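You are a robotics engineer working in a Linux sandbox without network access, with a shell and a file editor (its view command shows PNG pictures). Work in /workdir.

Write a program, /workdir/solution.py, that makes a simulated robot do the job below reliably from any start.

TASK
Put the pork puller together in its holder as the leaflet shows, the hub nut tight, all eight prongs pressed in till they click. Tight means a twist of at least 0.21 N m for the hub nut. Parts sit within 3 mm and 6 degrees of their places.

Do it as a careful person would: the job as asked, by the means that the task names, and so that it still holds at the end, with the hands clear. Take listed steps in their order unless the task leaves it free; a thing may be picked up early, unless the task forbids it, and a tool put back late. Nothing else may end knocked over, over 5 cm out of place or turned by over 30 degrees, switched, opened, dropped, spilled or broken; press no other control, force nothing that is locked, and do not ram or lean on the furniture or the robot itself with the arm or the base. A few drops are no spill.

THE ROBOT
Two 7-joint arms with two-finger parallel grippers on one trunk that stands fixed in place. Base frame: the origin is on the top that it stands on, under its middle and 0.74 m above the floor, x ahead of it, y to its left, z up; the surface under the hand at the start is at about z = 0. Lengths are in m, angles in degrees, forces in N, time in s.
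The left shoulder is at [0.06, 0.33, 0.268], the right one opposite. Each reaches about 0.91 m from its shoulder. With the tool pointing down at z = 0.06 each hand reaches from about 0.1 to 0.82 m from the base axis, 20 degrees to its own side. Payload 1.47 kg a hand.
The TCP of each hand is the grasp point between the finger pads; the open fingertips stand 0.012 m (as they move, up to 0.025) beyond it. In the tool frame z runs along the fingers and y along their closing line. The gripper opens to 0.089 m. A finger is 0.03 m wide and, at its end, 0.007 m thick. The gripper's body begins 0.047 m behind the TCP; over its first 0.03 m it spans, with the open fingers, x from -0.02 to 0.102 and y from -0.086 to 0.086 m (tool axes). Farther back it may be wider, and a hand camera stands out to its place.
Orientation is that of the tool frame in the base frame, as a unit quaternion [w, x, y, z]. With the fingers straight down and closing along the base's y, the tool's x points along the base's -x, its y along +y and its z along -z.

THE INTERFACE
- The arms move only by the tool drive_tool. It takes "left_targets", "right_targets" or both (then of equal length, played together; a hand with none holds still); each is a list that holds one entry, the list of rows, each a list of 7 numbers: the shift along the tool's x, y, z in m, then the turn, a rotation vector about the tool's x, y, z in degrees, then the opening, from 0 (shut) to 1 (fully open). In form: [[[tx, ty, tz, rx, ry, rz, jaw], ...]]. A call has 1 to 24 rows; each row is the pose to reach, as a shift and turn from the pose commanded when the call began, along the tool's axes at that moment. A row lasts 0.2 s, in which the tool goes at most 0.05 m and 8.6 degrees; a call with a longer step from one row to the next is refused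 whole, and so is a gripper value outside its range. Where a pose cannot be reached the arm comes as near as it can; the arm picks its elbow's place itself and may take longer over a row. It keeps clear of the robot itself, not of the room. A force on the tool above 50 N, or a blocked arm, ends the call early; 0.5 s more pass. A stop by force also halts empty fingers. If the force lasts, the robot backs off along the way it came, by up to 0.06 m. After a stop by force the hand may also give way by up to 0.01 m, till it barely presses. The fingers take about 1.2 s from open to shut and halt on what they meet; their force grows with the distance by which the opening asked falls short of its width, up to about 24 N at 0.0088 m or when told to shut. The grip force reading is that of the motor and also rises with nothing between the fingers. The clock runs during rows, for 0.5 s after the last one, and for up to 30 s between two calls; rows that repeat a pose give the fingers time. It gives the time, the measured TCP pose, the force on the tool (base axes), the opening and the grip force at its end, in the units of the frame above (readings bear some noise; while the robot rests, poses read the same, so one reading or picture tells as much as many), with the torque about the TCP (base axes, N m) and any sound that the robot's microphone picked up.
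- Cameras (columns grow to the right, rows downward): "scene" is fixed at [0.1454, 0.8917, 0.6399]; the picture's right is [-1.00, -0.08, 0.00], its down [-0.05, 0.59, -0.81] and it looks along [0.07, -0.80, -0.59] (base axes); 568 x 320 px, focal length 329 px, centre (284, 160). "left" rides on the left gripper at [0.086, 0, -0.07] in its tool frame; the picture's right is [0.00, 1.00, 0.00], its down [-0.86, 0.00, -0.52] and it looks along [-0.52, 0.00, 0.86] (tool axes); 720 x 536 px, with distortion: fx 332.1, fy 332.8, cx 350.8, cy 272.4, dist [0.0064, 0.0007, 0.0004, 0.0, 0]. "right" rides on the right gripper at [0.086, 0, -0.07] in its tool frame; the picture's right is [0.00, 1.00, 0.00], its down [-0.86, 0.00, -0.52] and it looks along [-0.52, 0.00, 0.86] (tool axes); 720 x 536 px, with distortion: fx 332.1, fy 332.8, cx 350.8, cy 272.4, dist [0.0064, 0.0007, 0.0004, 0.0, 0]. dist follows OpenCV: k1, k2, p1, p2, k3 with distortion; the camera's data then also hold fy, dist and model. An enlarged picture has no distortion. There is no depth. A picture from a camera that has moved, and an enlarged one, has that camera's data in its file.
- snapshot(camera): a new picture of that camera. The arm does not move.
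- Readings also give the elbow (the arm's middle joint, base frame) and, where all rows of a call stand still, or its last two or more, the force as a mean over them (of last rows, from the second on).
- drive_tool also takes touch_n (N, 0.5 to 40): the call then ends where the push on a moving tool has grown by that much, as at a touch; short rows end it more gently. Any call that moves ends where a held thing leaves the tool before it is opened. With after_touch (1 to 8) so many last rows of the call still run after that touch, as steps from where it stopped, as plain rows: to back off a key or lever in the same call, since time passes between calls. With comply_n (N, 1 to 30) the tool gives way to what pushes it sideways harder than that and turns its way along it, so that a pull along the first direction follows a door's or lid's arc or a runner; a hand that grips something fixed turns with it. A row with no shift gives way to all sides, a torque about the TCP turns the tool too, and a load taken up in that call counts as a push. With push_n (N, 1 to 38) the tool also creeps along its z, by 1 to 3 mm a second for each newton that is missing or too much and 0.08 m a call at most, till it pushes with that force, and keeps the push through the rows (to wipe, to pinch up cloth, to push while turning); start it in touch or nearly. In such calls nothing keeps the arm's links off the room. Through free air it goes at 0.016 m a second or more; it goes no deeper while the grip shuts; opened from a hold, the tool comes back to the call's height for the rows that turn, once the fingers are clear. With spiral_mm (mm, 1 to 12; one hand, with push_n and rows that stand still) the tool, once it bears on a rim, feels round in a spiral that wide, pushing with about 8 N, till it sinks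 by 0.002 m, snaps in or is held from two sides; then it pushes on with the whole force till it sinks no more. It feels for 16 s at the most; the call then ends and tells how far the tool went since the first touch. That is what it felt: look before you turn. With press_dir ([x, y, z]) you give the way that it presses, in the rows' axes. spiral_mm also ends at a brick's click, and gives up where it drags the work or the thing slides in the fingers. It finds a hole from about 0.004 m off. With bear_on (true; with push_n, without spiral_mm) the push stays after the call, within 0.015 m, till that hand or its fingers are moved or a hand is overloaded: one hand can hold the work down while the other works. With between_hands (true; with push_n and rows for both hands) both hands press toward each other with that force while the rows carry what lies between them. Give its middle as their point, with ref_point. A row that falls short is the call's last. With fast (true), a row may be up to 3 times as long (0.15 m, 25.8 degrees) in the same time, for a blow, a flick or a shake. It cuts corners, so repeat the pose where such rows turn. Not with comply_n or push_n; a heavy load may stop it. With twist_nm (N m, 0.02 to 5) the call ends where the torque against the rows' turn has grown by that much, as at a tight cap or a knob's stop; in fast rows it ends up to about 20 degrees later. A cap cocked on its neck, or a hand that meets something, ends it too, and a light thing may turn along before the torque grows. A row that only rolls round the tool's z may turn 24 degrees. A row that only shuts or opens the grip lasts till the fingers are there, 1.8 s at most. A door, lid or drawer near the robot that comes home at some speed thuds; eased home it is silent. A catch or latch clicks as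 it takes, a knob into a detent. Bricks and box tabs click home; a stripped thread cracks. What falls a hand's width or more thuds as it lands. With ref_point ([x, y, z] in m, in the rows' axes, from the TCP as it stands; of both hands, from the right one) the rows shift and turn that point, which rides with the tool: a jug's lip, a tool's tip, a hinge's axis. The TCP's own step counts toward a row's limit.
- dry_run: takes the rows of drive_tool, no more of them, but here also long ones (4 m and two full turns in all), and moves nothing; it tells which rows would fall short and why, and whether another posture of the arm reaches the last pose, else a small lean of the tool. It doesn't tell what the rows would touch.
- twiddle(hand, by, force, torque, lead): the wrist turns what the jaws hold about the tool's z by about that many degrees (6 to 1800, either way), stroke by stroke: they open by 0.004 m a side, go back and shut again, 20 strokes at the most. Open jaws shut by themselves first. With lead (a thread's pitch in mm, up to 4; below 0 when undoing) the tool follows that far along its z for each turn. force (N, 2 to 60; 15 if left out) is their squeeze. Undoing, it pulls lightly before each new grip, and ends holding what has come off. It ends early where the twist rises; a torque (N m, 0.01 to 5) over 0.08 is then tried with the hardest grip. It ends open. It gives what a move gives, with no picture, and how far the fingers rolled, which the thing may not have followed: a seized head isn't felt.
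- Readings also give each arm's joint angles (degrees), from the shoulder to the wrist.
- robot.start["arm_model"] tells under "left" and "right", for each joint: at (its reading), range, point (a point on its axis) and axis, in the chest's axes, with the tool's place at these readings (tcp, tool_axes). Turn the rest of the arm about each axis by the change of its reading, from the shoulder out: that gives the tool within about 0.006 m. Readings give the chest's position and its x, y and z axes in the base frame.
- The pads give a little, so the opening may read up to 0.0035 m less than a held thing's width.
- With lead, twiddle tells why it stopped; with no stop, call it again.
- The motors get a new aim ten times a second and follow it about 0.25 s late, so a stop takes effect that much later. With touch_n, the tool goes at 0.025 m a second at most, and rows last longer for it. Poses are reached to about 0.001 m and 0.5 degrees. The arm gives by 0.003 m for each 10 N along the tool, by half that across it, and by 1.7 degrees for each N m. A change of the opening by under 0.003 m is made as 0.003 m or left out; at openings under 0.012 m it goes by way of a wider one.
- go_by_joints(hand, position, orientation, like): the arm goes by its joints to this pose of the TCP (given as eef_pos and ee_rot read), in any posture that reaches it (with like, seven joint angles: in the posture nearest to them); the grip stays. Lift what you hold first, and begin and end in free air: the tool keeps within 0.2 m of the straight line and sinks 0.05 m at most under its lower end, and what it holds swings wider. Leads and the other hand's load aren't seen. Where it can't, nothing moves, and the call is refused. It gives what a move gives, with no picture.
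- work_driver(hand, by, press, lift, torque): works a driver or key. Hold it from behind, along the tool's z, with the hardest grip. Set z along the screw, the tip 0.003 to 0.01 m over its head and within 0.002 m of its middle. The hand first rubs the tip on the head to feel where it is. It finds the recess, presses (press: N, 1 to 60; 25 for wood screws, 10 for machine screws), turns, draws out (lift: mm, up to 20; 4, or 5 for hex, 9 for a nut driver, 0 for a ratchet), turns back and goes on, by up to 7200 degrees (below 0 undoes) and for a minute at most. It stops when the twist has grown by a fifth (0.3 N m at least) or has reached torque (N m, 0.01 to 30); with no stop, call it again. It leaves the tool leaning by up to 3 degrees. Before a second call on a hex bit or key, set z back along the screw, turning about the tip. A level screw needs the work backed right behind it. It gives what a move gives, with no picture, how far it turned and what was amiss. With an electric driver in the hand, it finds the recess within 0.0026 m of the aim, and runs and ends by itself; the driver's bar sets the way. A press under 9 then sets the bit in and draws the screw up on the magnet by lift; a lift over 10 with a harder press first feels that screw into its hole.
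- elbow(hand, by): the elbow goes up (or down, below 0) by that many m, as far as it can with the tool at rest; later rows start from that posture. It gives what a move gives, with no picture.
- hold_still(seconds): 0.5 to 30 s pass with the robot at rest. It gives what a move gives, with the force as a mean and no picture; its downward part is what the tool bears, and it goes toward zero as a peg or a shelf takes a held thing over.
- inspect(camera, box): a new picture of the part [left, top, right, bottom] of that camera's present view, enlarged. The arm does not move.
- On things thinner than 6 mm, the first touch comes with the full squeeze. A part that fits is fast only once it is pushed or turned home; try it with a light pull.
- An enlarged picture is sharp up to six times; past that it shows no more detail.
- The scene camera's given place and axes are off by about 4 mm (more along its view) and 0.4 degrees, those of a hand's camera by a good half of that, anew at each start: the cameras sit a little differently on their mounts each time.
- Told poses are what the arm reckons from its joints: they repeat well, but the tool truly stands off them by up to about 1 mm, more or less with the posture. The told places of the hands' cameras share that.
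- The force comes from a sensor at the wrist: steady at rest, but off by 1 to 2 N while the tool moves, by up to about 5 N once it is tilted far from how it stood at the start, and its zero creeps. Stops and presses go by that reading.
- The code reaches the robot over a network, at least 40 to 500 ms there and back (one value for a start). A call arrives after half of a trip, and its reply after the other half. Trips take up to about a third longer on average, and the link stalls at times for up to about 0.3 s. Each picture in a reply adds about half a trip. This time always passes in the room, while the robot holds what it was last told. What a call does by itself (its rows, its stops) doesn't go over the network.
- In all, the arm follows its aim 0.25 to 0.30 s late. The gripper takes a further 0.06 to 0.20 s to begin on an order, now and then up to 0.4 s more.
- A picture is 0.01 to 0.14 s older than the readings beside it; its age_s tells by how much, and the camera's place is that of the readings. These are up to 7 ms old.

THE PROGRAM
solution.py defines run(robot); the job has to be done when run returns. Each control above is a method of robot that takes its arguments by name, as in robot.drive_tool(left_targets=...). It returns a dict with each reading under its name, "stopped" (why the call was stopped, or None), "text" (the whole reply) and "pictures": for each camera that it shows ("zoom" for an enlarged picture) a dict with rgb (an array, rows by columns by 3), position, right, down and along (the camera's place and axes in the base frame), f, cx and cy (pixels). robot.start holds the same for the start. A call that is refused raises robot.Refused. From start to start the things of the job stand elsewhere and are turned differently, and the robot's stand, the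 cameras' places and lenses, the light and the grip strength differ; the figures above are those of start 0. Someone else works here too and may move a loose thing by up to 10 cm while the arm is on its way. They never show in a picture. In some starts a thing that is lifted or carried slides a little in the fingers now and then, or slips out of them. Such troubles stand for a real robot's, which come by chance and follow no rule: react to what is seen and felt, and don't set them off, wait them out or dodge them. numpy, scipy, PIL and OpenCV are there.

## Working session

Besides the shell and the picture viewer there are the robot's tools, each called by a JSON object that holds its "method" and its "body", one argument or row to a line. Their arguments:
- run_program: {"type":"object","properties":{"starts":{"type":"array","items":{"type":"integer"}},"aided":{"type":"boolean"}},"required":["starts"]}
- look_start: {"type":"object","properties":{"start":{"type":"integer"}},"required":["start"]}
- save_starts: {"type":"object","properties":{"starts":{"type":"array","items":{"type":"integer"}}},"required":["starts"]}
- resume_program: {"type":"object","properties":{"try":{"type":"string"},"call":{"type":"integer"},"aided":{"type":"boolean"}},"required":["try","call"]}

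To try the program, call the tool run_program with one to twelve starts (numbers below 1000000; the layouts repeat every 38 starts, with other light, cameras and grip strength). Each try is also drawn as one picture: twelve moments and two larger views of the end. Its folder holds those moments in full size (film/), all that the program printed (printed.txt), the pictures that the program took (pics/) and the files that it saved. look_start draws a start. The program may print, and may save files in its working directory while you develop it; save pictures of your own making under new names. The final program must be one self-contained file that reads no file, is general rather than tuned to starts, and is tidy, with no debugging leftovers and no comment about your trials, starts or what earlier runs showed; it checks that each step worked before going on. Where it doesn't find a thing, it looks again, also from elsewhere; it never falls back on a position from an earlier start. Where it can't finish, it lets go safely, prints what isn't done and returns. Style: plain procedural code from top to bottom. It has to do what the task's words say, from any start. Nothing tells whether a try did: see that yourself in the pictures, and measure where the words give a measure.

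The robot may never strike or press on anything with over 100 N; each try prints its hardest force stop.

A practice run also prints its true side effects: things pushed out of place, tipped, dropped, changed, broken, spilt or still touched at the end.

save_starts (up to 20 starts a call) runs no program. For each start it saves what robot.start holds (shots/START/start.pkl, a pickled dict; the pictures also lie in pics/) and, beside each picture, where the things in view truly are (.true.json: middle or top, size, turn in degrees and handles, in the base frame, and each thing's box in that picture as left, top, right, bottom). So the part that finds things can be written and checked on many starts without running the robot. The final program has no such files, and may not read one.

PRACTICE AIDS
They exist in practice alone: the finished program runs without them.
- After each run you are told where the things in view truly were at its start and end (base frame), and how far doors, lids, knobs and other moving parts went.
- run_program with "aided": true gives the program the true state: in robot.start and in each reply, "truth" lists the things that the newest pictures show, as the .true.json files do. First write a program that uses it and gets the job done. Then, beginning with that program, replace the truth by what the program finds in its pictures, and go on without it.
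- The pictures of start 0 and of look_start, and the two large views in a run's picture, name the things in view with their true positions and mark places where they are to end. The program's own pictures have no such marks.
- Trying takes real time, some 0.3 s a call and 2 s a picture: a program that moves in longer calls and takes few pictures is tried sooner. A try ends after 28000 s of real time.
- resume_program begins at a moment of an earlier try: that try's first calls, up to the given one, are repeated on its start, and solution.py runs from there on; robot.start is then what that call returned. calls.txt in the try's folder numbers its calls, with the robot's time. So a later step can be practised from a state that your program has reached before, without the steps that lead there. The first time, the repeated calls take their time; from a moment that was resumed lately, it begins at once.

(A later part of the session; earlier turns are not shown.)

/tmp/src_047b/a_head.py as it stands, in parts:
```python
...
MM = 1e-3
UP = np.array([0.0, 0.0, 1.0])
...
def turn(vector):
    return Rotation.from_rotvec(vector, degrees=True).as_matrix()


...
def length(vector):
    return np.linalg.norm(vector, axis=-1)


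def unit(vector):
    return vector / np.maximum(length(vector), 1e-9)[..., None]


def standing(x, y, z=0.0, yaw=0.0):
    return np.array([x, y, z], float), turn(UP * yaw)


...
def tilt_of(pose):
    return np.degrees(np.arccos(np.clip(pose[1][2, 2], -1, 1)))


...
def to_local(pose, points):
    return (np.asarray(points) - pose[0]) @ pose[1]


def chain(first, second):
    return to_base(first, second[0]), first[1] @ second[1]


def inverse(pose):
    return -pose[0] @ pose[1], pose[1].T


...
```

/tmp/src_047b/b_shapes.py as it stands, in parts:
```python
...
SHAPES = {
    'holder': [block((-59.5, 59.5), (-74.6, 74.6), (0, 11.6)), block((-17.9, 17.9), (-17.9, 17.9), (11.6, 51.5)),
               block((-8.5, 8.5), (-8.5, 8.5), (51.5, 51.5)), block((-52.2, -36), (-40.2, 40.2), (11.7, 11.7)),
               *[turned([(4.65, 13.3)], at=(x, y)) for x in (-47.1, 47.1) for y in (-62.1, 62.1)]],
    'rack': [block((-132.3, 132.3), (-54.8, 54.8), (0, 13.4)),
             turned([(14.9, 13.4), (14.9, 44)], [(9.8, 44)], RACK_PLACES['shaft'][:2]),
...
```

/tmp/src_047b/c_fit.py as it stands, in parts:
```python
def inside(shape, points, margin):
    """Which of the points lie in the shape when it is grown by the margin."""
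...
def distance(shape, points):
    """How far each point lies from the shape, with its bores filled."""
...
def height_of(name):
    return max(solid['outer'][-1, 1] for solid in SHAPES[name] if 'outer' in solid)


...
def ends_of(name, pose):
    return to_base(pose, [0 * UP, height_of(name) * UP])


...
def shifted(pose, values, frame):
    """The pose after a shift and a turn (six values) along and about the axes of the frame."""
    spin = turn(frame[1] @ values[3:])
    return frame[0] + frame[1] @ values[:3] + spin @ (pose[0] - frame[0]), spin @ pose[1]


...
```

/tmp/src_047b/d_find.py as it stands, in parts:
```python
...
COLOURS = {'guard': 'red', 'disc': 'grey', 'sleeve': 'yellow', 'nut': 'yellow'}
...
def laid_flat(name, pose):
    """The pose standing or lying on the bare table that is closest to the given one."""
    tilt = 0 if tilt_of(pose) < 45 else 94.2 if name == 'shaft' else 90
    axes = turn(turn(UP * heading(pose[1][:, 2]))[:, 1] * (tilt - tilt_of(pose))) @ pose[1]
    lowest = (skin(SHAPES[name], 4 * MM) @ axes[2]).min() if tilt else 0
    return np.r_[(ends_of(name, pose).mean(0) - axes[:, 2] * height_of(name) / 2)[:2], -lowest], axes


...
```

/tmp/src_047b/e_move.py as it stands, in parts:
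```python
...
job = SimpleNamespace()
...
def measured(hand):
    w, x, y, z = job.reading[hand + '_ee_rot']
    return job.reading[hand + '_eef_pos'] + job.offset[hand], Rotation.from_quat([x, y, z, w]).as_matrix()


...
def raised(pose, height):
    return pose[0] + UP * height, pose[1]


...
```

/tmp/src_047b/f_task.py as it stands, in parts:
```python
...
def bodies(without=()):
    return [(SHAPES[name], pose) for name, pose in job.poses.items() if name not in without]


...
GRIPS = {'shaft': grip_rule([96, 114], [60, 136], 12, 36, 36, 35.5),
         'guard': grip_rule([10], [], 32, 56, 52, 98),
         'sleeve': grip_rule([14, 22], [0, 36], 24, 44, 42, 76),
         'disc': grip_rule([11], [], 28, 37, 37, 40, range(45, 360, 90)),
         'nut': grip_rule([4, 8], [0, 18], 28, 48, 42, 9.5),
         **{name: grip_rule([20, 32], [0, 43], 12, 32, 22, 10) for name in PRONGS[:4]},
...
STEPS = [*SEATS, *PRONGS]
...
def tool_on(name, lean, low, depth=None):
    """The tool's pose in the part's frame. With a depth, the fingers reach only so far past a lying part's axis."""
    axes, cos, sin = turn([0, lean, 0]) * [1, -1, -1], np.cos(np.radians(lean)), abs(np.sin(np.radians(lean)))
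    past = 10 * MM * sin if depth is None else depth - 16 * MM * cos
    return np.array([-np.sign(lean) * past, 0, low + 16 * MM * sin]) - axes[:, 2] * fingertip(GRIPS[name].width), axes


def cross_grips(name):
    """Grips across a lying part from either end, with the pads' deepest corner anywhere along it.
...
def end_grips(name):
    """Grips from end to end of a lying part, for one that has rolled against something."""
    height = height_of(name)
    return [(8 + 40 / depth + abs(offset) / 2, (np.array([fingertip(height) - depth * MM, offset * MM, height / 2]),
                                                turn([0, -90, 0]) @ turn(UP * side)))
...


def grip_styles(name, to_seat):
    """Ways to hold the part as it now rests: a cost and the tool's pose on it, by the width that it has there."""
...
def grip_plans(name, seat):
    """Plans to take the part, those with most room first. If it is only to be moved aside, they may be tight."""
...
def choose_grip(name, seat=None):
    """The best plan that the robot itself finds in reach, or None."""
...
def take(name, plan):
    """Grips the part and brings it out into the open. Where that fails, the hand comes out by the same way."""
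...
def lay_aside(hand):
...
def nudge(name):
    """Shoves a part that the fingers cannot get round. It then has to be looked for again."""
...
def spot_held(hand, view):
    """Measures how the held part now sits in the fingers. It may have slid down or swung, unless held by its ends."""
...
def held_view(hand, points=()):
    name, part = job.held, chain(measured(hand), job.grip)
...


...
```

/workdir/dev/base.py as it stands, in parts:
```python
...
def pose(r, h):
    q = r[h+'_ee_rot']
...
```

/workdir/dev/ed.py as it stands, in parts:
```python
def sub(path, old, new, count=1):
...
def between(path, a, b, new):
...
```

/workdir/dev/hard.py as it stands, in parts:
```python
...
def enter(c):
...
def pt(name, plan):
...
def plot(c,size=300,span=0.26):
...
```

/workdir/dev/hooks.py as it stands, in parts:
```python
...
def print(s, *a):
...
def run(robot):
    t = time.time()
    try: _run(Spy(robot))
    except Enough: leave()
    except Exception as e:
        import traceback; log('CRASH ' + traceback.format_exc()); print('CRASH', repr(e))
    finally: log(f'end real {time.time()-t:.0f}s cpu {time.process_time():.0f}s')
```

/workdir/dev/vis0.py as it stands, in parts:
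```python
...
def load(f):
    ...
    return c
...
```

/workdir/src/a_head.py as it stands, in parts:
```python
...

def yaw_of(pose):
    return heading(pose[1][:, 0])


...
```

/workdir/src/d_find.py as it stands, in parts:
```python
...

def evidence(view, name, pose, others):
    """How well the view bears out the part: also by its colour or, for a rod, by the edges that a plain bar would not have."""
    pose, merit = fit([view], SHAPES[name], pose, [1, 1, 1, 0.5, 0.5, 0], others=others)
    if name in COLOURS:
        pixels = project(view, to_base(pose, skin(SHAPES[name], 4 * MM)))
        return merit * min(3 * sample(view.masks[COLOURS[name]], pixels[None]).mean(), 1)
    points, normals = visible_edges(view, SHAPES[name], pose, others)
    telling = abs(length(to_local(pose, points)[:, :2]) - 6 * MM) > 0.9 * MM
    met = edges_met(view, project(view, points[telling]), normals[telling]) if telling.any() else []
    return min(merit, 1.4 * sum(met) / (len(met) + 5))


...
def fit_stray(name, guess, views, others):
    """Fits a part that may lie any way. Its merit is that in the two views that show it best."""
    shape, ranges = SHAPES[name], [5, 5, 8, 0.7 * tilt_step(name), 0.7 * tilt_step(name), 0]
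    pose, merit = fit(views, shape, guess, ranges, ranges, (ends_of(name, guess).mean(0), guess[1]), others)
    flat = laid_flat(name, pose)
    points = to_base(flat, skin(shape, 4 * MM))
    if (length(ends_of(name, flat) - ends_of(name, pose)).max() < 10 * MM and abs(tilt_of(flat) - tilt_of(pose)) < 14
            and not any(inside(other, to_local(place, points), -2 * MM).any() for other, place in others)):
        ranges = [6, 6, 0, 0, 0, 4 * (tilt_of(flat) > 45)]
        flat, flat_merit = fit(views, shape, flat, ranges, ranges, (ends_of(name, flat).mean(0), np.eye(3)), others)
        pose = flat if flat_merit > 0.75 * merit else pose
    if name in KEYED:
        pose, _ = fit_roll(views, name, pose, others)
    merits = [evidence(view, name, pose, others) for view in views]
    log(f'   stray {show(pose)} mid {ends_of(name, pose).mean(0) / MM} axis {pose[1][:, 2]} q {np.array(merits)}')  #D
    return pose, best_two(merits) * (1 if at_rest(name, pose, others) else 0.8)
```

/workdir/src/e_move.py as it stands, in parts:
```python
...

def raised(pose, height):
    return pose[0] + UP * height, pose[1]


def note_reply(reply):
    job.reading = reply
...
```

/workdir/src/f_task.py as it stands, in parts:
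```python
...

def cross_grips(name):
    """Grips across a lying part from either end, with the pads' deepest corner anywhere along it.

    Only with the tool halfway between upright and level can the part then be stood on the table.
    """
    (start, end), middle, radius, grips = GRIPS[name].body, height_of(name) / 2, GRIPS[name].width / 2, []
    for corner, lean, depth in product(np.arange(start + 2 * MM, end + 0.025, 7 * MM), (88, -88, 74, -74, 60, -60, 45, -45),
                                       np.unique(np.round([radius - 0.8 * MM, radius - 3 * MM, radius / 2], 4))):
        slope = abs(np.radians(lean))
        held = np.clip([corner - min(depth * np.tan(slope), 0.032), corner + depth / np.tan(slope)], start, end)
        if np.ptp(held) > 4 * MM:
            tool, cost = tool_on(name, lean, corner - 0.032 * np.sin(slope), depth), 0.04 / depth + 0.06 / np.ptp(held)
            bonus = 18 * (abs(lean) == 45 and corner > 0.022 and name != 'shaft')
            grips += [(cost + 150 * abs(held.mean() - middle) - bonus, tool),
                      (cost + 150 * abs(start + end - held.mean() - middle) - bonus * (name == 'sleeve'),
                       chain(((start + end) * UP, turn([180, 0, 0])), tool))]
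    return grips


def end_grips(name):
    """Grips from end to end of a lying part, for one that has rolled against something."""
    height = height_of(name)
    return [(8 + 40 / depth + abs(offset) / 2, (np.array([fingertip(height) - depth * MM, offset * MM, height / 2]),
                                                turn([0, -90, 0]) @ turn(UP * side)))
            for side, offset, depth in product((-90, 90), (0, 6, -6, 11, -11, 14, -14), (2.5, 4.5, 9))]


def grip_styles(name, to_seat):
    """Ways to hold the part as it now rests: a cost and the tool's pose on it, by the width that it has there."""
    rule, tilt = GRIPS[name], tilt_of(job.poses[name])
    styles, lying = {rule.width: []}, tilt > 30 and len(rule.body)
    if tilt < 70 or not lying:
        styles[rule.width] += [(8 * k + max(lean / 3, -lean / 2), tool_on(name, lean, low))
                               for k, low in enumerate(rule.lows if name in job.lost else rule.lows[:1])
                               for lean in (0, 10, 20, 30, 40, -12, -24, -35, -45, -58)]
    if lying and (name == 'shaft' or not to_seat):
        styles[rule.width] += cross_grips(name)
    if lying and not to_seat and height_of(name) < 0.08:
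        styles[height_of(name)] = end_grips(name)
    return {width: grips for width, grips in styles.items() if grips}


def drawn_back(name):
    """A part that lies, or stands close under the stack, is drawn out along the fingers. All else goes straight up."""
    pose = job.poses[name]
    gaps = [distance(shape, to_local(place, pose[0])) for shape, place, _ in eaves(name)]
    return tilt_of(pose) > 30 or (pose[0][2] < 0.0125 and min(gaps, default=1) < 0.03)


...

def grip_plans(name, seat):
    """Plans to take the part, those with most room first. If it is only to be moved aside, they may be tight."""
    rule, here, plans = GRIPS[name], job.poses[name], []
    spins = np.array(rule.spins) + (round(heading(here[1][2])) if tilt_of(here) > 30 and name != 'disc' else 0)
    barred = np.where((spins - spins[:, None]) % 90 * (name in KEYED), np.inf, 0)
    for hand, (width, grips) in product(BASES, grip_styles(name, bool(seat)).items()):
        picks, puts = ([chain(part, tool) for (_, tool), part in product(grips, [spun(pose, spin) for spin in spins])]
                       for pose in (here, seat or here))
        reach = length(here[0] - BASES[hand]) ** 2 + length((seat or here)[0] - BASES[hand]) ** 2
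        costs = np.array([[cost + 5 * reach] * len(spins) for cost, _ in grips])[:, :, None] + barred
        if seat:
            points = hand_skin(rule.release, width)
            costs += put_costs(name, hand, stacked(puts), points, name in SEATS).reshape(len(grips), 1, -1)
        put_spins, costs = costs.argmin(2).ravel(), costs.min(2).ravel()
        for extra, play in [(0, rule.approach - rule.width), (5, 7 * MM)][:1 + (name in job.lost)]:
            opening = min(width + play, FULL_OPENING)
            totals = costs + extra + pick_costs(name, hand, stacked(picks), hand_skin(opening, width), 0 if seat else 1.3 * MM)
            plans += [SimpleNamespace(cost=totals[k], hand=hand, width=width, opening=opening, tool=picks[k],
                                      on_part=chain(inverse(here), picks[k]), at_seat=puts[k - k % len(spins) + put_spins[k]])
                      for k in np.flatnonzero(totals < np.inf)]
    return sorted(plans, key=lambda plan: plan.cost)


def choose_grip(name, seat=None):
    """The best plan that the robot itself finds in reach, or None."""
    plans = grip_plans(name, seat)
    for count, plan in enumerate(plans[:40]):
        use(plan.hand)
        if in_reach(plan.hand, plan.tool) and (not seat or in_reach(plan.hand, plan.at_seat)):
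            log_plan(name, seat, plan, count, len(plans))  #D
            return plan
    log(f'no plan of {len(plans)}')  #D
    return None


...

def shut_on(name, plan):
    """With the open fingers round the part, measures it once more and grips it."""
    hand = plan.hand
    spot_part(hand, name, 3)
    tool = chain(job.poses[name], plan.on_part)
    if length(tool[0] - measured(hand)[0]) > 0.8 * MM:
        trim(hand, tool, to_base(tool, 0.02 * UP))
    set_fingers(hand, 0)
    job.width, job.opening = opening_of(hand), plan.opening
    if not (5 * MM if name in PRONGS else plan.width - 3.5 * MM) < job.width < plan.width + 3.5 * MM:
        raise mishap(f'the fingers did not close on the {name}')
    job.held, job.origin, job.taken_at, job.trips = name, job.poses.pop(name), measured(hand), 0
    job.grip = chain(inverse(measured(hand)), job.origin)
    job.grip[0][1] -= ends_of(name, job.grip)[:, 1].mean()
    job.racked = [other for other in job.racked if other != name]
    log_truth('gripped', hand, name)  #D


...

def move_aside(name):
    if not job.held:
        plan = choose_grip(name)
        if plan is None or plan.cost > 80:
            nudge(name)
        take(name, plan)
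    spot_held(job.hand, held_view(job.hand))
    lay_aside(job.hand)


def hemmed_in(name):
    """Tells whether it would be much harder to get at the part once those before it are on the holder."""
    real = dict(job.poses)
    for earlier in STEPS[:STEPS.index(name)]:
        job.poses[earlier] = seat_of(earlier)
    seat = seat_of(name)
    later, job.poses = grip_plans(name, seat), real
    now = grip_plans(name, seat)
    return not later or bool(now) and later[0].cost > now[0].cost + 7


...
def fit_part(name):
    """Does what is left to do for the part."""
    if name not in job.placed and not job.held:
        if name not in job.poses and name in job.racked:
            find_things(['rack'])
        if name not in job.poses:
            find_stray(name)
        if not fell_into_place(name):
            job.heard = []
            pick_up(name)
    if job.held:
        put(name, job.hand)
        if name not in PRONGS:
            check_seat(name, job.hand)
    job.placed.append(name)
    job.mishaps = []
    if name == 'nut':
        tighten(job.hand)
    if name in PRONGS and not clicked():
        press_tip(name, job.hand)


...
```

```bash
cd /workdir; cat dev/lost.py | head -40; cat > /tmp/e1.py <<'EOF'
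exec(open('/workdir/dev/ed.py').read())
sub(D,'''def evidence(view, name, pose, others):''','''def ground_under(point, others):
    """How high things reach under the point."""
    column = np.linspace(point * [1, 1, 0], point, 800)
    return max((inside(shape, to_local(place, column), 0) * column[:, 2]).max() for shape, place in others)


def evidence(view, name, pose, others):''')
sub(D,'''    flat = laid_flat(name, pose)
''','''    flat = raised(laid_flat(name, pose), ground_under(ends_of(name, pose).mean(0), others))
''')
sub(E,'''def raised(pose, height):
    return pose[0] + UP * height, pose[1]


''','')
sub(A,'''def yaw_of(pose):''','''def raised(pose, height):
    return pose[0] + UP * height, pose[1]


def yaw_of(pose):''')
between(F,'def cross_grips(name):','def end_grips','''def cross_grips(name, skews):
    """Grips across a lying part from either end, with the pads' deepest corner anywhere along it.

    Only with the tool halfway between upright and level can the part then be stood on the table.
    """
    (start, end), middle, radius, grips = GRIPS[name].body, height_of(name) / 2, GRIPS[name].width / 2, []
    for corner, lean, depth, skew in product(np.arange(start + 2 * MM, end + 0.025, 7 * MM), (88, -88, 74, -74, 60, -60, 45, -45),
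                                             np.unique(np.round([radius - 0.8 * MM, radius - 3 * MM, radius / 2], 4)), skews):
        slope = abs(np.radians(lean))
        held = np.clip([corner - min(depth * np.tan(slope), 0.032), corner + depth / np.tan(slope)], start, end)
        if np.ptp(held) > 4 * MM:
            tool = shifted(tool_on(name, lean, corner - 0.032 * np.sin(slope), depth), np.array([0, 0, 0, skew, 0, 0]),
                           standing(0, 0, held.mean()))
            cost = 0.04 / depth + 0.06 / np.ptp(held) + abs(skew) / 3
            bonus = 18 * (abs(lean) == 45 and corner > 0.022 and name != 'shaft')
            grips += [(cost + 150 * abs(held.mean() - middle) - bonus, tool),
                      (cost + 150 * abs(start + end - held.mean() - middle) - bonus * (name == 'sleeve'),
                       chain(((start + end) * UP, turn([180, 0, 0])), tool))]
    return grips


''')
between(F,'def grip_styles(name, to_seat):','def drawn_back','''def grip_styles(name, to_seat, askew):
    """Ways to hold the part as it now rests: a cost and the tool's pose on it, by the width that it has there.

    Askew, the fingers stand a little off the line of a lying rod, which they draw straight as they shut.
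    """
    rule, tilt = GRIPS[name], tilt_of(job.poses[name])
    styles, lying = {rule.width: []}, tilt > 30 and len(rule.body)
    if askew:
        return {rule.width: cross_grips(name, (12, -12, 24, -24))} if lying and name not in COLOURS else {}
    if tilt < 70 or not lying:
        styles[rule.width] += [(8 * k + max(lean / 3, -lean / 2), tool_on(name, lean, low))
                               for k, low in enumerate(rule.lows if name in job.lost else rule.lows[:1])
                               for lean in (0, 10, 20, 30, 40, -12, -24, -35, -45, -58)]
    if lying and (name == 'shaft' or not to_seat):
        styles[rule.width] += cross_grips(name, [0])
    if lying and not to_seat and height_of(name) < 0.08:
        styles[height_of(name)] = end_grips(name)
    return {width: grips for width, grips in styles.items() if grips}


''')
sub(F,'def grip_plans(name, seat):','def grip_plans(name, seat=None, askew=False):')
sub(F,'grip_styles(name, bool(seat))','grip_styles(name, bool(seat), askew)')
sub(F,"[:1 + (name in job.lost)]:","[:1 + (name in job.lost and not askew)]:")
sub(F,'''                      for k in np.flatnonzero(totals < np.inf)]
    return sorted(plans''','''                      for k in np.flatnonzero(totals < (np.inf if seat else 80))]
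    return sorted(plans''')
sub(F,'''def choose_grip(name, seat=None):''','''def choose_grip(name, seat=None, askew=False):''')
sub(F,'''    plans = grip_plans(name, seat)
    for count''','''    plans = grip_plans(name, seat, askew)
    for count''')
sub(F,'''    job.grip = chain(inverse(measured(hand)), job.origin)
    job.grip[0][1] -= ends_of(name, job.grip)[:, 1].mean()
''','''    if 0.1 < abs(plan.on_part[1][2, 1]) < 0.7:
        job.origin = drawn_straight(job.taken_at, job.origin)
    job.grip = chain(inverse(measured(hand)), job.origin)
    job.grip[0][1] -= ends_of(name, job.grip)[:, 1].mean()
''')
sub(F,'''def shut_on(name, plan):''','''def drawn_straight(tool, part):
    """The pose to which the shutting fingers turn a rod that lay askew between them."""
    across, along = tool[1][:, 1], part[1][:, 2]
    spin = unit(np.cross(across, along)) * np.degrees(np.arcsin(across @ along))
    crossing = part[0] + along * ((tool[0] - part[0]) @ across) / (across @ along)
    return shifted(part, np.r_[0, 0, 0, spin], standing(*crossing))


def shut_on(name, plan):''')
between(F,'def move_aside(name):','def hemmed_in','''def hindrance(name):
    """A loose part that keeps the fingers from getting round this one, or None."""
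    real, middle, found = dict(job.poses), ends_of(name, job.poses[name]).mean(0), None
    loose = [other for other in STEPS[1:] if other in real and other not in (name, *job.placed)]
    for other in sorted(loose, key=lambda other: distance(SHAPES[other], to_local(real[other], middle)))[:3]:
        del job.poses[other]
        if not found and grip_plans(name):
            found = other
    job.poses = real
    return found


def move_aside(name):
    """Moves the part into the open. If it cannot be gripped, what hinders that is moved instead, or else it is shoved."""
    if not job.held:
        plan = choose_grip(name) or choose_grip(name, askew=True)
        other = None if plan else hindrance(name)
        plan = choose_grip(other) if other else plan
        if not plan:
            nudge(name)
        take(other or name, plan)
    spot_held(job.hand, held_view(job.hand))
    lay_aside(job.hand)


''')
sub(F,'''    """Does what is left to do for the part."""
''','''    """Does what is left to do for the part."""
    if job.held not in (None, name):
        lay_aside(job.hand)
''')
EOF
python3 /tmp/e1.py; grep -n "def shifted" -A10 src/c_fit.py; sh dev/build.sh final; python3 dev/lint.py
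```

```text
exec(open('/workdir/dev/showfit.py').read().split("if __name__")[0])
for f in ('e_move','f_task'): exec(open(f'/workdir/src/{f}.py').read())
def log(s): print(s)
def show(p): return f"({p[0][0]*1e3:.1f} {p[0][1]*1e3:.1f} {p[0][2]*1e3:.1f} y{yaw_of(p):.1f} t{tilt_of(p):.1f})"
def case(run,state,first,count=6):
    d=glob.glob(f'/workdir/runs/{run}*')[0]; vars(job).update(pickle.load(open(f'{d}/state{state:02d}.pkl','rb'))[1])
    V=[loadview(d,i) for i in range(first,first+count)]
    for v in V: v.masks=colour_masks(v)
    return V
def search(run,n,quiet=False):
    d=glob.glob(f'/workdir/runs/{run}*')[0]; S=pickle.load(open(f'{d}/search{n:02d}.pkl','rb'))
    vars(job).update(pickle.load(open(sorted(glob.glob(f'{d}/state*.pkl'))[0],'rb'))[1]); job.poses=S['poses']; job.mishaps=[]
    V=[with_colours(loadview(d,i)) for i in S['views']]; name=S['name']
    T=[(np.array(t['centre'])/MM,t['tilt'],t['yaw']) for t in S['truth'] if t['name']==dict(shaft='drive shaft', guard='splash guard', sleeve='spacer sleeve', disc='prong disc', nut='hub nut').get(name,name[:-2])]
    print('##',run,n,name,T)
    return name,V,S
238:def shifted(pose, values, frame):
239-    """The pose after a shift and a turn (six values) along and about the axes of the frame."""
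240-    spin = turn(frame[1] @ values[3:])
241-    return frame[0] + frame[1] @ values[:3] + spin @ (pose[0] - frame[0]), spin @ pose[1]
242-
243-
244-def merit_of(result):
245-    return result[1]
246-
247-
248-def fit(views, shape, pose, spread, search=None, frame=None, others=()):
undefined set()
unused ['run']
```

```bash
cd /workdir; cat > /tmp/t5.py <<'EOF'
exec(open('/workdir/dev/hard.py').read())
import time
C=pickle.load(open('/tmp/hard.pkl','rb'))
half=int(sys.argv[1])
pick=[c for c in C if c['first'] or (c['run'][9:],c['n']) in (('1065',8),('1087',4),('1095',20),('1078',12))]
for c in pick[half::2]:
    enter(c); name=c['name']; p=job.poses[name]
    mid=ends_of(name,p).mean(0); z0=mid[2]
    f=raised(laid_flat(name,p),ground_under(mid,bodies([name])))
    if length(ends_of(name,f)-ends_of(name,p)).max()<6*MM: p=f
    job.poses[name]=p; t=time.time()
    P=grip_plans(name); t1=time.time(); out=f"{c['run'][9:]}:{c['n']} z {z0/MM:.0f}->{ends_of(name,p).mean(0)[2]/MM:.0f} base {len(P)} {t1-t:.0f}s"
    if not P:
        P=grip_plans(name,askew=True); t2=time.time(); out+=f" | askew {len(P)} {pt(name,P[0])+' skew %.0f'%np.degrees(np.arcsin(P[0].on_part[1][2,1])) if P else ''} {t2-t1:.0f}s"
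        out+=f" | hindrance {hindrance(name)} {time.time()-t2:.0f}s"
    print(out,flush=True)
EOF
(python3 /tmp/t5.py 0 > /tmp/o0.txt 2>&1 &) ; timeout 560 python3 /tmp/t5.py 1 > /tmp/o1.txt 2>&1; sleep 15; cat /tmp/o0.txt /tmp/o1.txt
```

```text
268:32 z 6->6 base 6 2s
296:6 z 17->18 base 2 2s
300:16 z 6->6 base 0 2s | askew 0  3s | hindrance None 6s
1064:6 z 24->19 base 0 1s | askew 0  2s | hindrance long prong 4 3s
1065:8 z 19->19 base 0 2s | askew 0  3s | hindrance short prong 2 4s
1078:12 z 6->6 base 0 2s | askew 0  3s | hindrance None 6s
1087:4 z 141->143 base 0 2s | askew 0  3s | hindrance None 5s
1095:16 z 6->6 base 0 2s | askew 0  4s | hindrance None 2s
1099:16 z 6->6 base 0 1s | askew 3 cost 39.7 right w12 o32 lean -50 at 41 tilt 45 skew 24 1s | hindrance None 1s
290:6 z 6->6 base 0 3s | askew 0  4s | hindrance None 8s
300:8 z 6->6 base 0 1s | askew 0  2s | hindrance None 3s
1033:6 z 12->11 base 4 1s
1065:2 z 18->19 base 0 2s | askew 0  3s | hindrance long prong 2 4s
1078:10 z 6->6 base 4 3s
1087:2 z 143->143 base 0 2s | askew 0  3s | hindrance None 5s
1089:4 z 142->143 base 0 2s | askew 0  3s | hindrance None 6s
1095:20 z 6->6 base 0 2s | askew 0  3s | hindrance None 2s
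```

```bash
cd /workdir; cat > /tmp/t6.py <<'EOF'
exec(open('/workdir/dev/hard.py').read())
C=pickle.load(open('/tmp/hard.pkl','rb'))
want=[('300',16),('300',8),('1078',10),('1078',12),('1087',2),('1089',4),('1095',16),('290',6),('1099',16),('1033',6),('268',32),('1064',6)]
ims=[plot(next(c for c in C if (c['run'][9:],c['n'])==w),360) for w in want]
cv2.imwrite('/workdir/dev/m0.png',np.vstack([np.hstack(ims[i:i+4]) for i in (0,4,8)]))
EOF
python3 /tmp/t6.py
```

```text
(no output)
```

View /workdir/dev/m0.png

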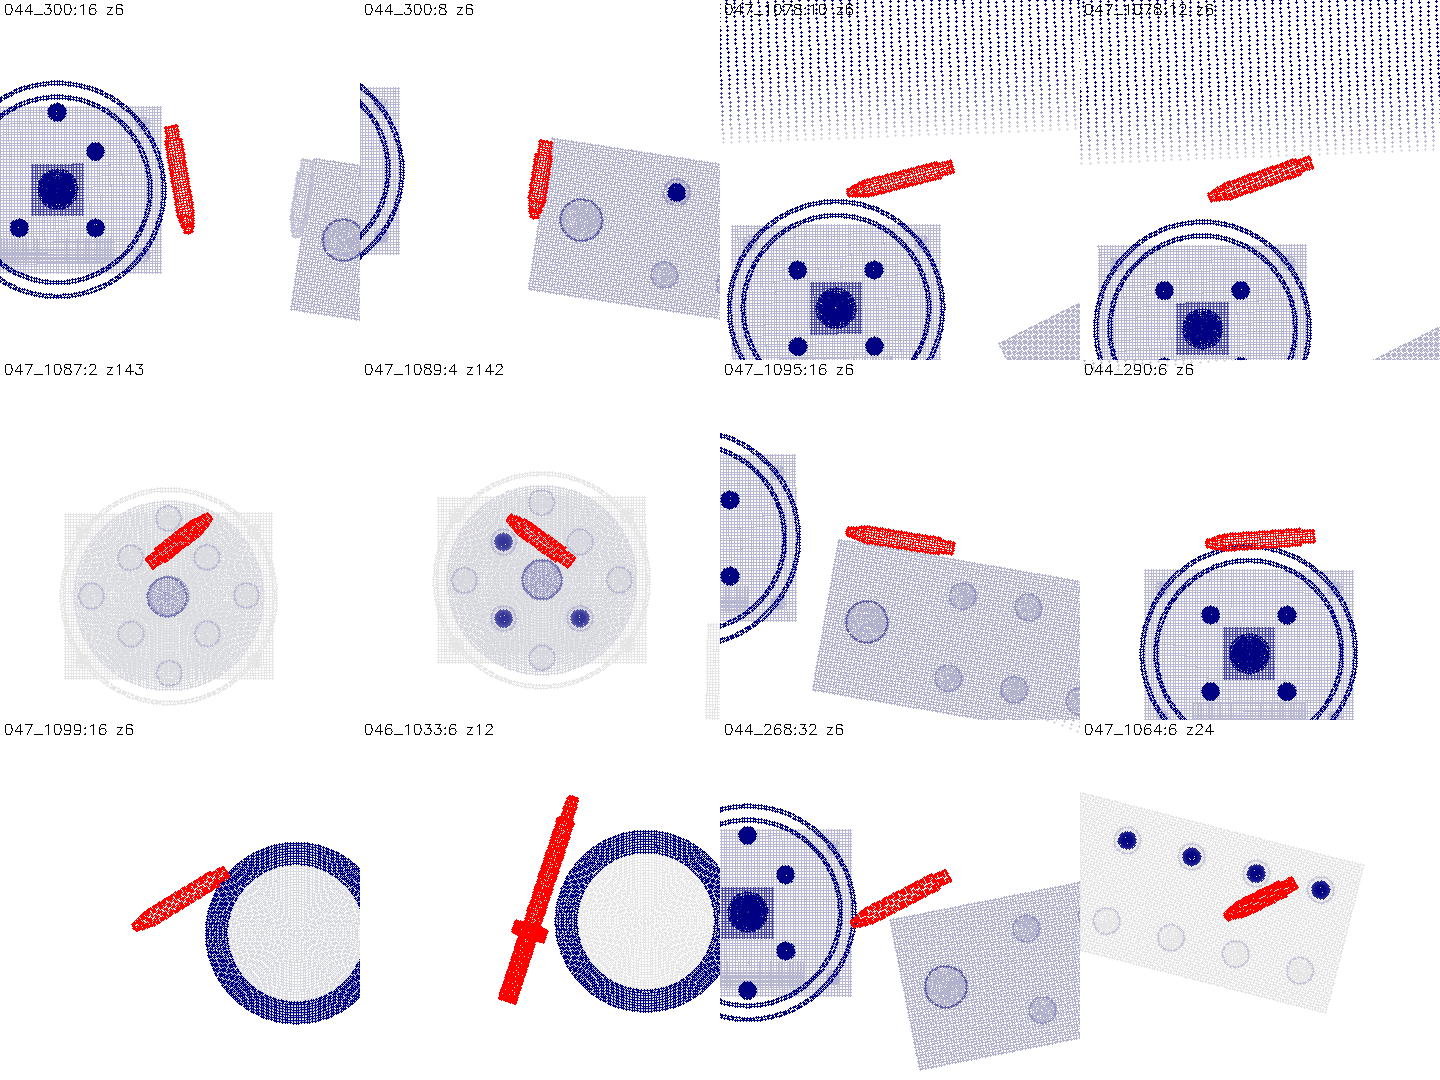

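```bash
cd /workdir; for r in 047_start1095 044_start300 047_start1078 044_start290 047_start1089; do echo "## $r"; grep "DROP\|SETBACK\|nudge\|\] aside\|CRASH\|\] end\|OUTCOME\|\] plan.*aside\|TIME" runs/$r/log.txt | cut -c1-150 | tail -22; done
```

```text
## 047_start1095
[1069] aside long prong 1 to (365.9 3.6 6.5 y158.8 t90.0) axis [0.36 0.93 0.  ] lift 0.9
[1074] SETBACK the long prong 1 slipped out of the fingers
[1104] plan long prong 1 aside cost 38.3 left w12 o32 lean 88 at 49 tilt 1 no 0 of 84
[1132] aside long prong 1 to (366.1 -76.4 5.7 y-20.9 t90.0) axis [ 0.36  0.93 -0.  ] lift 0.0
[1152] plan long prong 1 aside cost 7.9 right w12 o32 lean -45 at 26 tilt 45 no 0 of 1354
[1175] aside long prong 1 to (460.0 0.0 0.0 y-75.0 t0.0) axis [0. 0. 1.] lift 0.0
[1229] OUTCOME long prong 1 ok
[1288] OUTCOME long prong 2 ok
[1313] DROP long prong 3 at row 9 of 22 (267.4 101.7 340.3 y-57.0 t179.5)
[1314] SETBACK the long prong 3 slipped out of the fingers
[1342] nudge long prong 3 cost -2.5 left from (288.1 158.5 34.8 y-60.0 t135.0) by [ -7.94 -49.36   0.  ]
[1388] SETBACK the long prong 3 is not where it was
[1419] nudge long prong 3 cost -2.5 left from (275.4 146.8 36.9 y-120.0 t142.0) by [ -2.57 -29.89   0.  ]
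[1465] SETBACK the long prong 3 is not where it was
[1534] nudge long prong 3 cost 8.2 left from (273.0 20.3 26.9 y-90.0 t158.0) by [ 2.64 29.88  0.  ]
[1553] SETBACK the long prong 3 is not where it was
[1597] nudge long prong 3 cost 1.8 right from (284.6 151.3 34.8 y-30.0 t135.0) by [ -7.86 -69.56   0.  ]
[1649] SETBACK the long prong 3 is not where it was
[1685] nudge long prong 3 cost 1.2 right from (262.1 0.9 30.1 y150.0 t158.0) by [ 2.86 29.86  0.  ]
[1732] SETBACK the long prong 3 is not where it was
[1737] TIME LIMIT
[1746] end real 2518s cpu 464s
## 044_start300
[1130] DROP short prong 3 at row 11 of 20 (286.3 -335.6 205.6 y27.1 t179.6)
[1131] SETBACK the short prong 3 slipped out of the fingers
[1165] plan short prong 3 aside cost 22.9 right w12 o32 lean 106 at 35 tilt 16 no 0 of 211
[1197] aside short prong 3 to (384.3 -532.3 6.0 y171.1 t90.0) axis [-0.15 -0.99 -0.  ] lift 0.4
[1214] plan short prong 3 aside cost 8.4 right w12 o32 lean -45 at 19 tilt 45 no 0 of 496
[1238] aside short prong 3 to (460.0 -560.0 0.0 y-135.0 t0.0) axis [0. 0. 1.] lift 0.0
[1242] SETBACK the short prong 3 slipped out of the fingers
[1279] plan short prong 3 aside cost 8.6 right w12 o32 lean -45 at 19 tilt 45 no 0 of 396
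[1311] aside short prong 3 to (460.0 -560.0 0.0 y-135.0 t0.0) axis [0. 0. 1.] lift 0.0
[1373] OUTCOME short prong 3 ok
[1420] OUTCOME short prong 4 ok
[1450] DROP long prong 1 at row 14 of 21 (336.2 -257.7 240.1 y7.8 t179.7)
[1452] SETBACK the long prong 1 slipped out of the fingers
[1490] plan long prong 1 aside cost 28.1 right w12 o19 lean -45 at 12 tilt 45 no 0 of 858
[1523] aside long prong 1 to (420.0 -600.0 1.5 y-135.0 t0.0) axis [0. 0. 1.] lift 1.5
[1583] OUTCOME long prong 1 ok
[1617] DROP long prong 2 at row 16 of 30 (334.4 -295.9 299.6 y6.8 t179.6)
[1618] SETBACK the long prong 2 slipped out of the fingers
[1656] nudge long prong 2 cost 20.5 right from (340.8 -282.6 35.3 y-90.0 t142.0) by [-69.01 -11.71   0.  ]
[1693] SETBACK the long prong 2 is not where it was
[1698] TIME LIMIT
[1710] end real 2788s cpu 411s
## 047_start1078
[1114] DROP long prong 1 at row 7 of 13 (329.3 197.8 259.8 y-49.7 t179.9)
[1116] SETBACK the long prong 1 slipped out of the fingers
[1155] nudge long prong 1 cost 10.8 left from (345.1 170.4 30.7 y-90.0 t149.0) by [29.07  7.4   0.  ]
[1201] SETBACK the long prong 1 is not where it was
[1240] nudge long prong 1 cost 46.1 left from (349.8 199.5 28.8 y180.0 t135.0) by [28.34  9.84  0.  ]
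[1278] SETBACK the long prong 1 is not where it was
[1338] SETBACK no way to reach the long prong 1
[1355] SETBACK no way to reach the long prong 1
[1366] SETBACK no way to reach the long prong 1
[1377] SETBACK no way to reach the long prong 1
[1388] SETBACK no way to reach the long prong 1
[1388] OUTCOME long prong 1 GAVE UP
[1444] OUTCOME long prong 2 ok
[1475] DROP long prong 3 at row 18 of 25 (253.5 228.2 339.8 y45.6 t179.6)
[1476] SETBACK the long prong 3 slipped out of the fingers
[1662] plan long prong 3 aside cost 26.9 right w12 o32 lean 120 at 35 tilt 30 no 0 of 188
[1697] aside long prong 3 to (380.8 -201.0 6.6 y178.8 t90.0) axis [-0.02 -1.   -0.  ] lift 1.0
[1715] plan long prong 3 aside cost 8.5 right w12 o32 lean -45 at 26 tilt 45 no 0 of 1152
[1740] aside long prong 3 to (460.0 -200.0 0.0 y-105.0 t0.0) axis [0. 0. 1.] lift 0.0
[1818] OUTCOME long prong 3 ok
[1868] OUTCOME long prong 4 ok
[1880] end real 2462s cpu 337s
## 044_start290
[1063] plan long prong 1 aside cost 23.6 left w12 o32 lean 106 at 43 tilt 16 no 24 of 924
[1086] aside long prong 1 to (398.7 274.2 6.0 y-28.7 t90.0) axis [-0.48 -0.88  0.  ] lift 0.4
[1094] plan long prong 1 aside cost 18.3 left w12 o32 lean 45 at 26 tilt 45 no 16 of 852
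[1113] aside long prong 1 to (380.0 280.0 0.0 y0.0 t0.0) axis [0. 0. 1.] lift 0.0
[1162] OUTCOME long prong 1 ok
[1198] DROP long prong 2 at row 15 of 21 (291.3 -15.5 300.6 y73.6 t179.4)
[1199] SETBACK the long prong 2 slipped out of the fingers
[1505] SETBACK the long prong 2 is nowhere to be seen
[1510] SETBACK the long prong 2 is nowhere to be seen
[1512] SETBACK the long prong 2 is nowhere to be seen
[1514] SETBACK the long prong 2 is nowhere to be seen
[1516] SETBACK the long prong 2 is nowhere to be seen
[1517] SETBACK the long prong 2 is nowhere to be seen
[1519] SETBACK the long prong 2 is nowhere to be seen
[1519] OUTCOME long prong 2 GAVE UP
[1563] OUTCOME long prong 3 ok
[1590] DROP long prong 4 at row 18 of 19 (273.2 -105.7 232.7 y74.7 t179.6)
[1602] SETBACK the long prong 4 slipped out of the fingers
[1675] plan long prong 4 aside cost 39.7 right w78 o89 lean -90 at 39 tilt 15 no 4 of 36
[1694] SETBACK the long prong 4 lies the other way round
[1697] TIME LIMIT
[1705] end real 2805s cpu 294s
## 047_start1089
[1046] DROP long prong 1 at row 6 of 11 (317.1 102.1 221.9 y-43.7 t179.7)
[1048] SETBACK the long prong 1 slipped out of the fingers
[1086] plan long prong 1 aside cost 31.3 left w12 o19 lean -45 at 33 tilt 45 no 0 of 348
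[1123] aside long prong 1 to (460.0 480.0 0.0 y-105.0 t0.0) axis [0. 0. 1.] lift 0.0
[1186] OUTCOME long prong 1 ok
[1231] OUTCOME long prong 2 ok
[1259] DROP long prong 3 at row 11 of 20 (235.4 67.4 279.1 y-118.2 t179.5)
[1260] SETBACK the long prong 3 slipped out of the fingers
[1302] plan long prong 3 aside cost 43.9 left w12 o32 lean 120 at 28 tilt 30 no 0 of 50
[1333] SETBACK the long prong 3 is not where it was
[1390] plan long prong 3 aside cost 52.3 right w12 o32 lean -120 at 28 tilt 30 no 1 of 42
[1414] aside long prong 3 to (343.0 -147.7 6.0 y71.5 t90.0) axis [ 0.95 -0.32  0.  ] lift 0.4
[1425] plan long prong 3 aside cost 9.2 right w12 o32 lean -45 at 26 tilt 45 no 0 of 1312
[1443] aside long prong 3 to (380.0 -160.0 0.0 y135.0 t0.0) axis [0. 0. 1.] lift 0.0
[1498] OUTCOME long prong 3 ok
[1524] SETBACK the long prong 4 slipped out of the fingers
[1664] plan long prong 4 aside cost 28.3 left w12 o32 lean 106 at 36 tilt 34 no 0 of 310
[1690] aside long prong 4 to (316.9 -111.4 6.1 y-36.3 t90.0) axis [ 0.59  0.81 -0.  ] lift 0.4
[1712] plan long prong 4 aside cost 7.6 right w12 o32 lean -45 at 26 tilt 45 no 0 of 1016
[1736] aside long prong 4 to (380.0 -160.0 0.0 y135.0 t0.0) axis [0. 0. 1.] lift 0.0
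[1786] OUTCOME long prong 4 ok
[1798] end real 2579s cpu 456s
```

```bash
cd /workdir; grep -v "lead\|stray\|fit#" runs/047_start1095/log.txt | sed -n '/DROP long prong 3/,$p' | grep -A14 "nudge\|search" | grep "nudge\|search\|truth\|STOP\|stopped\| n[1-4] " | cut -c1-190 | head -90
```

```text
[1328] search15 long prong 3 round [253.42  64.79   0.  ] views [143, 144, 145] truth [(array([269.,  99.,   6.]), 90, -9.0)]
[1337]       . l n4 (293.6 96.3 369.7 y-45.4 t149.4) err [ 0.27 -0.38 -0.3 ] [ 0.44  0.15 -0.31] F[-0.1  1.4 -0.3] o88.9 J[ 31 -54   8 146  12  57 -10] 
[1342] search16 long prong 3 round [262.53  61.86   5.64] views [146, 147, 148] truth [(array([269.,  99.,   6.]), 90, -9.0)]
[1342]    truth found long prong 3: mine-true [-0.15  1.44 -0.36] yaw -9.1/-9.0 tilt 90.0/90
[1342] nudge long prong 3 cost -2.5 left from (288.1 158.5 34.8 y-60.0 t135.0) by [ -7.94 -49.36   0.  ]
[1382]       . l n3 (287.8 159.2 34.7 y-60.1 t134.9) err [-0.27  0.67 -0.05] [ 0.21 -0.11 -0.27] F[ 0.2 -0.4 -1. ] o0.0 J[ 28  23  17 127 -16  75  -2] 
[1385]       . l n2 (280.1 109.3 34.9 y-60.5 t135.1) err [-0.02  0.14  0.15] [-0.24  0.14 -0.3 ] F[ 0.8  0.2 -0.9] o0.0 J[ 31  27  19 120 -14  79   0] 
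[1388]       . l n4 (301.7 75.3 88.9 y-60.0 t135.1) err [-0.1  -0.15 -0.35] [-0.26  0.18  0.27] F[ 0.2 -0.4 -0.9] o0.0 J[ 32  27  20 109 -12  90   0] 
[1393]       . l n2 (301.9 76.0 149.6 y-59.5 t134.8) err [0.3 0.3 0.5] [0. 0. 0.] F[ 0.  -0.3 -1.1] o12.0 J[ 32  21  21 107 -11  98  -1] 
[1404] search17 long prong 3 round [254.7   12.63   0.  ] views [149, 150, 151] truth [(array([265.,  84.,   6.]), 90, -5.0)]
[1414]       . l n4 (293.8 96.4 369.5 y-45.1 t149.0) err [ 0.47 -0.28 -0.5 ] [ 0.03 -0.03 -0.03] F[ 0.   1.1 -0.4] o88.4 J[ 31 -55   8 146  12  57 -10] 
[1419] search18 long prong 3 round [261.24  46.87   5.64] views [152, 153, 154] truth [(array([265.,  84.,   6.]), 90, -5.0)]
[1419]    truth found long prong 3: mine-true [0.48 1.42 1.25] yaw 97.6/-5.0 tilt 90.0/90
[1419] nudge long prong 3 cost -2.5 left from (275.4 146.8 36.9 y-120.0 t142.0) by [ -2.57 -29.89   0.  ]
[1459]       . l n3 (275.4 147.4 36.2 y-120.2 t141.9) err [ 0.06  0.6  -0.67] [ 0.14  0.08 -0.04] F[ 0.   0.4 -0.2] o0.0 J[ 35   5  25 150 -43  55 -23] 
[1461]       . l n1 (273.0 117.5 36.8 y-120.2 t141.9) err [ 0.23  0.59 -0.07] [ 0.14  0.08 -0.04] F[-0.1  0.2 -0.3] o0.0 J[ 37   9  26 145 -42  58 -22] 
[1465]       . l n4 (254.4 87.9 95.9 y-120.2 t141.9) err [-0.27 -0.3  -0.21] [ 0.14  0.08 -0.04] F[ 0.1  0.5 -0.2] o0.0 J[ 39   2  30 141 -31  67 -29] 
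[1470]       . l n2 (254.5 87.6 156.1 y-120.1 t142.0) err [-0.1 -0.4  0.2] [-0.09  0.08  0.11] F[ 0.   0.4 -0.5] o12.0 J[ 39  -6  30 138 -26  74 -37] 
[1482] search19 long prong 3 round [259.69  16.97   0.  ] views [155, 156, 157] truth [(array([265.,  84.,   6.]), 90, -5.0)]
[1490]       . l n4 (293.0 97.0 369.6 y-45.2 t149.2) err [-0.33  0.32 -0.4 ] [ 0.07  0.19 -0.28] F[-0.4  1.3  0. ] o88.9 J[ 36 -54   5 147   8  56  -7] 
[1496] search20 long prong 3 round [267.57 123.48   5.4 ] views [158, 159, 160] truth [(array([265.,  84.,   6.]), 90, -5.0)]
[1496]    truth found long prong 3: mine-true [ 0.34  1.57 -0.36] yaw 175.0/-5.0 tilt 90.0/90
[1534] nudge long prong 3 cost 8.2 left from (273.0 20.3 26.9 y-90.0 t158.0) by [ 2.64 29.88  0.  ]
[1547]       . l n3 (272.5 20.3 26.9 y-90.1 t157.8) err [-0.46 -0.02 -0.04] [ 0.14  0.19 -0.11] F[-0.3  0.2 -0.4] o0.0 J[  8  19  39 135   5  45 -47] 
[1549]       . l n1 (274.9 51.0 26.8 y-90.0 t158.1) err [-0.69  0.8  -0.14] [-0.24 -0.06  0.05] F[-0.2  0.1 -0.2] o0.0 J[  4  15  39 139   7  44 -52] 
[1553]       . l n4 (301.7 47.4 93.2 y-89.9 t158.2) err [-0.25 -0.21 -0.43] [-0.22 -0.24  0.13] F[-0.4  0.1 -0.3] o0.0 J[  1   7  40 133  11  57 -55] 
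[1557]       . l n2 (301.7 47.1 153.6 y-90.0 t158.2) err [-0.1 -0.3  0.4] [-0.02 -0.17 -0.08] F[-0.5  0.4 -0.7] o12.0 J[  0   0  40 129  15  68 -57] 
[1570] search21 long prong 3 round [264.2  77.    0. ] views [161, 162, 163] truth [(array([268., 105.,   6.]), 90, -6.0)]
[1586] search22 long prong 3 round [263.31  67.27   5.66] views [164, 165, 166] truth [(array([268., 105.,   6.]), 90, -6.0)]
[1586]    truth found long prong 3: mine-true [-0.05  1.29 -0.34] yaw 173.6/-6.0 tilt 90.0/90
[1597] nudge long prong 3 cost 1.8 right from (284.6 151.3 34.8 y-30.0 t135.0) by [ -7.86 -69.56   0.  ]
[1637]       . r n4 (321.8 129.0 88.3 y-30.0 t134.9) err [ 0.48 -1.12 -0.9 ] [0.01 0.05 0.01] F[-0.6 -0.5  0.5] o0.0 J[ 13  36  36 106  26  58  58] 
[1641]       . r n3 (284.3 151.5 34.4 y-29.8 t135.0) err [-0.28  0.17 -0.37] [ 0.05 -0.    0.14] F[-0.8 -0.5  0.7] o0.0 J[ 21  41  32 108  31  49  55] 
[1646]       . r n2 (277.0 82.7 35.4 y-29.8 t135.0) err [0.29 0.92 0.63] [ 0.05 -0.    0.14] F[-0.7 -0.8  0.7] o0.0 J[ 14  33  33 120  34  49  47] 
[1649]       . r n4 (313.9 63.5 90.3 y-30.0 t135.1) err [-0.04 -0.51  0.79] [-0.02 -0.09  0.02] F[-0.5 -0.2  0.6] o0.0 J[ 10  26  32 117  32  60  49] 
[1654]       . r n2 (313.7 63.9 149.5 y-30.0 t135.1) err [ 0.   0.3 -0.6] [-0.04 -0.14  0.02] F[-0.9 -0.4  0.4] o12.0 J[  8  19  33 115  34  67  52] 
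[1668] search23 long prong 3 round [255.86  -1.55   0.  ] views [167, 168, 169] truth [(array([261.,  66.,   6.]), 90, -5.0)]
[1685] search24 long prong 3 round [257.5   27.94   6.83] views [170, 171, 172] truth [(array([261.,  66.,   6.]), 90, -5.0)]
[1685]    truth found long prong 3: mine-true [ 0.63  0.53 -0.36] yaw -5.5/-5.0 tilt 90.0/90
[1685] nudge long prong 3 cost 1.2 right from (262.1 0.9 30.1 y150.0 t158.0) by [ 2.86 29.86  0.  ]
[1726]       . r n3 (262.3 0.3 30.0 y150.1 t158.2) err [ 0.24 -0.58 -0.12] [0.06 0.15 0.14] F[-0.2 -1.9  0.2] o0.0 J[ 16  17  50 140 -53  45 -40] 
[1728]       . r n1 (265.1 29.9 30.2 y149.7 t157.8) err [ 0.18 -0.84  0.08] [-0.25 -0.04 -0.4 ] F[-0.5 -1.4  0.5] o0.0 J[ 20  22  48 133 -54  50 -38] 
[1732]       . r n4 (245.3 38.3 97.8 y150.3 t157.6) err [ 0.04 -0.27  0.01] [-0.3  -0.24  0.2 ] F[-0.5 -1.5  0.4] o0.0 J[ 15   9  58 134 -38  53 -49] 
[1737]       . r n2 (244.9 39.1 158.1 y150.1 t158.2) err [-1.1  0.   0.3] [0. 0. 0.] F[-0.3 -1.5 -0.1] o12.0 J[ 13  -3  59 132 -21  56 -64] 
[1740]       . r n2 (244.7 39.2 218.0 y150.1 t158.2) err [-0.2  0.1 -0.1] [0. 0. 0.] F[-0.6 -1.2  0.2] o12.0 J[ 16 -12  55 127 -12  63 -73] 
[1746]       . r n2 (355.6 -627.0 370.6 y-45.0 t179.9) err [-1.38 -0.02  0.6 ] [-0.04 -0.11 -0.03] F[-0.7 -1.3  0.1] o12.0 J[-45 -11   0 105   0  85   0] 
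```

```bash
cd /workdir; cat > /tmp/t7.py <<'EOF'
exec(open('/workdir/dev/hard.py').read())
import time
C=pickle.load(open('/tmp/hard.pkl','rb'))
src=open('/workdir/src/f_task.py').read(); a=src.index('def cross_grips'); b=src.index('def end_grips')
exec(src[a:b].replace('end + 0.025, 7 * MM','end + 0.025, 2.5 * MM').replace('> 4 * MM','> 2.5 * MM'))
want=[('1087',2),('1089',4),('300',16),('300',8),('1078',12),('1095',16),('290',6),('1099',16),('1065',2),('1064',6)]
for w in want[int(sys.argv[1])::2]:
    c=next(c for c in C if (c['run'][9:],c['n'])==w)
    enter(c); name=c['name']; p=job.poses[name]; mid=ends_of(name,p).mean(0)
    f=raised(laid_flat(name,p),ground_under(mid,bodies([name])))
    if length(ends_of(name,f)-ends_of(name,p)).max()<6*MM: p=f
    job.poses[name]=p; t=time.time()
    P=grip_plans(name); Q=grip_plans(name,askew=True)
    print(w,len(P),pt(name,P[0]) if P else '', '|',len(Q),pt(name,Q[0]) if Q else '',f'{time.time()-t:.0f}s',flush=True)
EOF
(python3 /tmp/t7.py 0 > /tmp/o0.txt 2>&1 &) ; timeout 560 python3 /tmp/t7.py 1 > /tmp/o1.txt 2>&1; sleep 15; cat /tmp/o0.txt /tmp/o1.txt
```

```text
('1087', 2) 0  | 0  13s
('300', 16) 0  | 0  15s
('1078', 12) 0  | 0  13s
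('290', 6) 0  | 0  21s
('1089', 4) 0  | 0  13s
('300', 8) 0  | 0  9s
('1095', 16) 0  | 0  17s
('1099', 16) 0  | 7 cost 36.0 right w12 o32 lean -50 at 42 tilt 45 7s
('1064', 6) 0  | 0  10s
```

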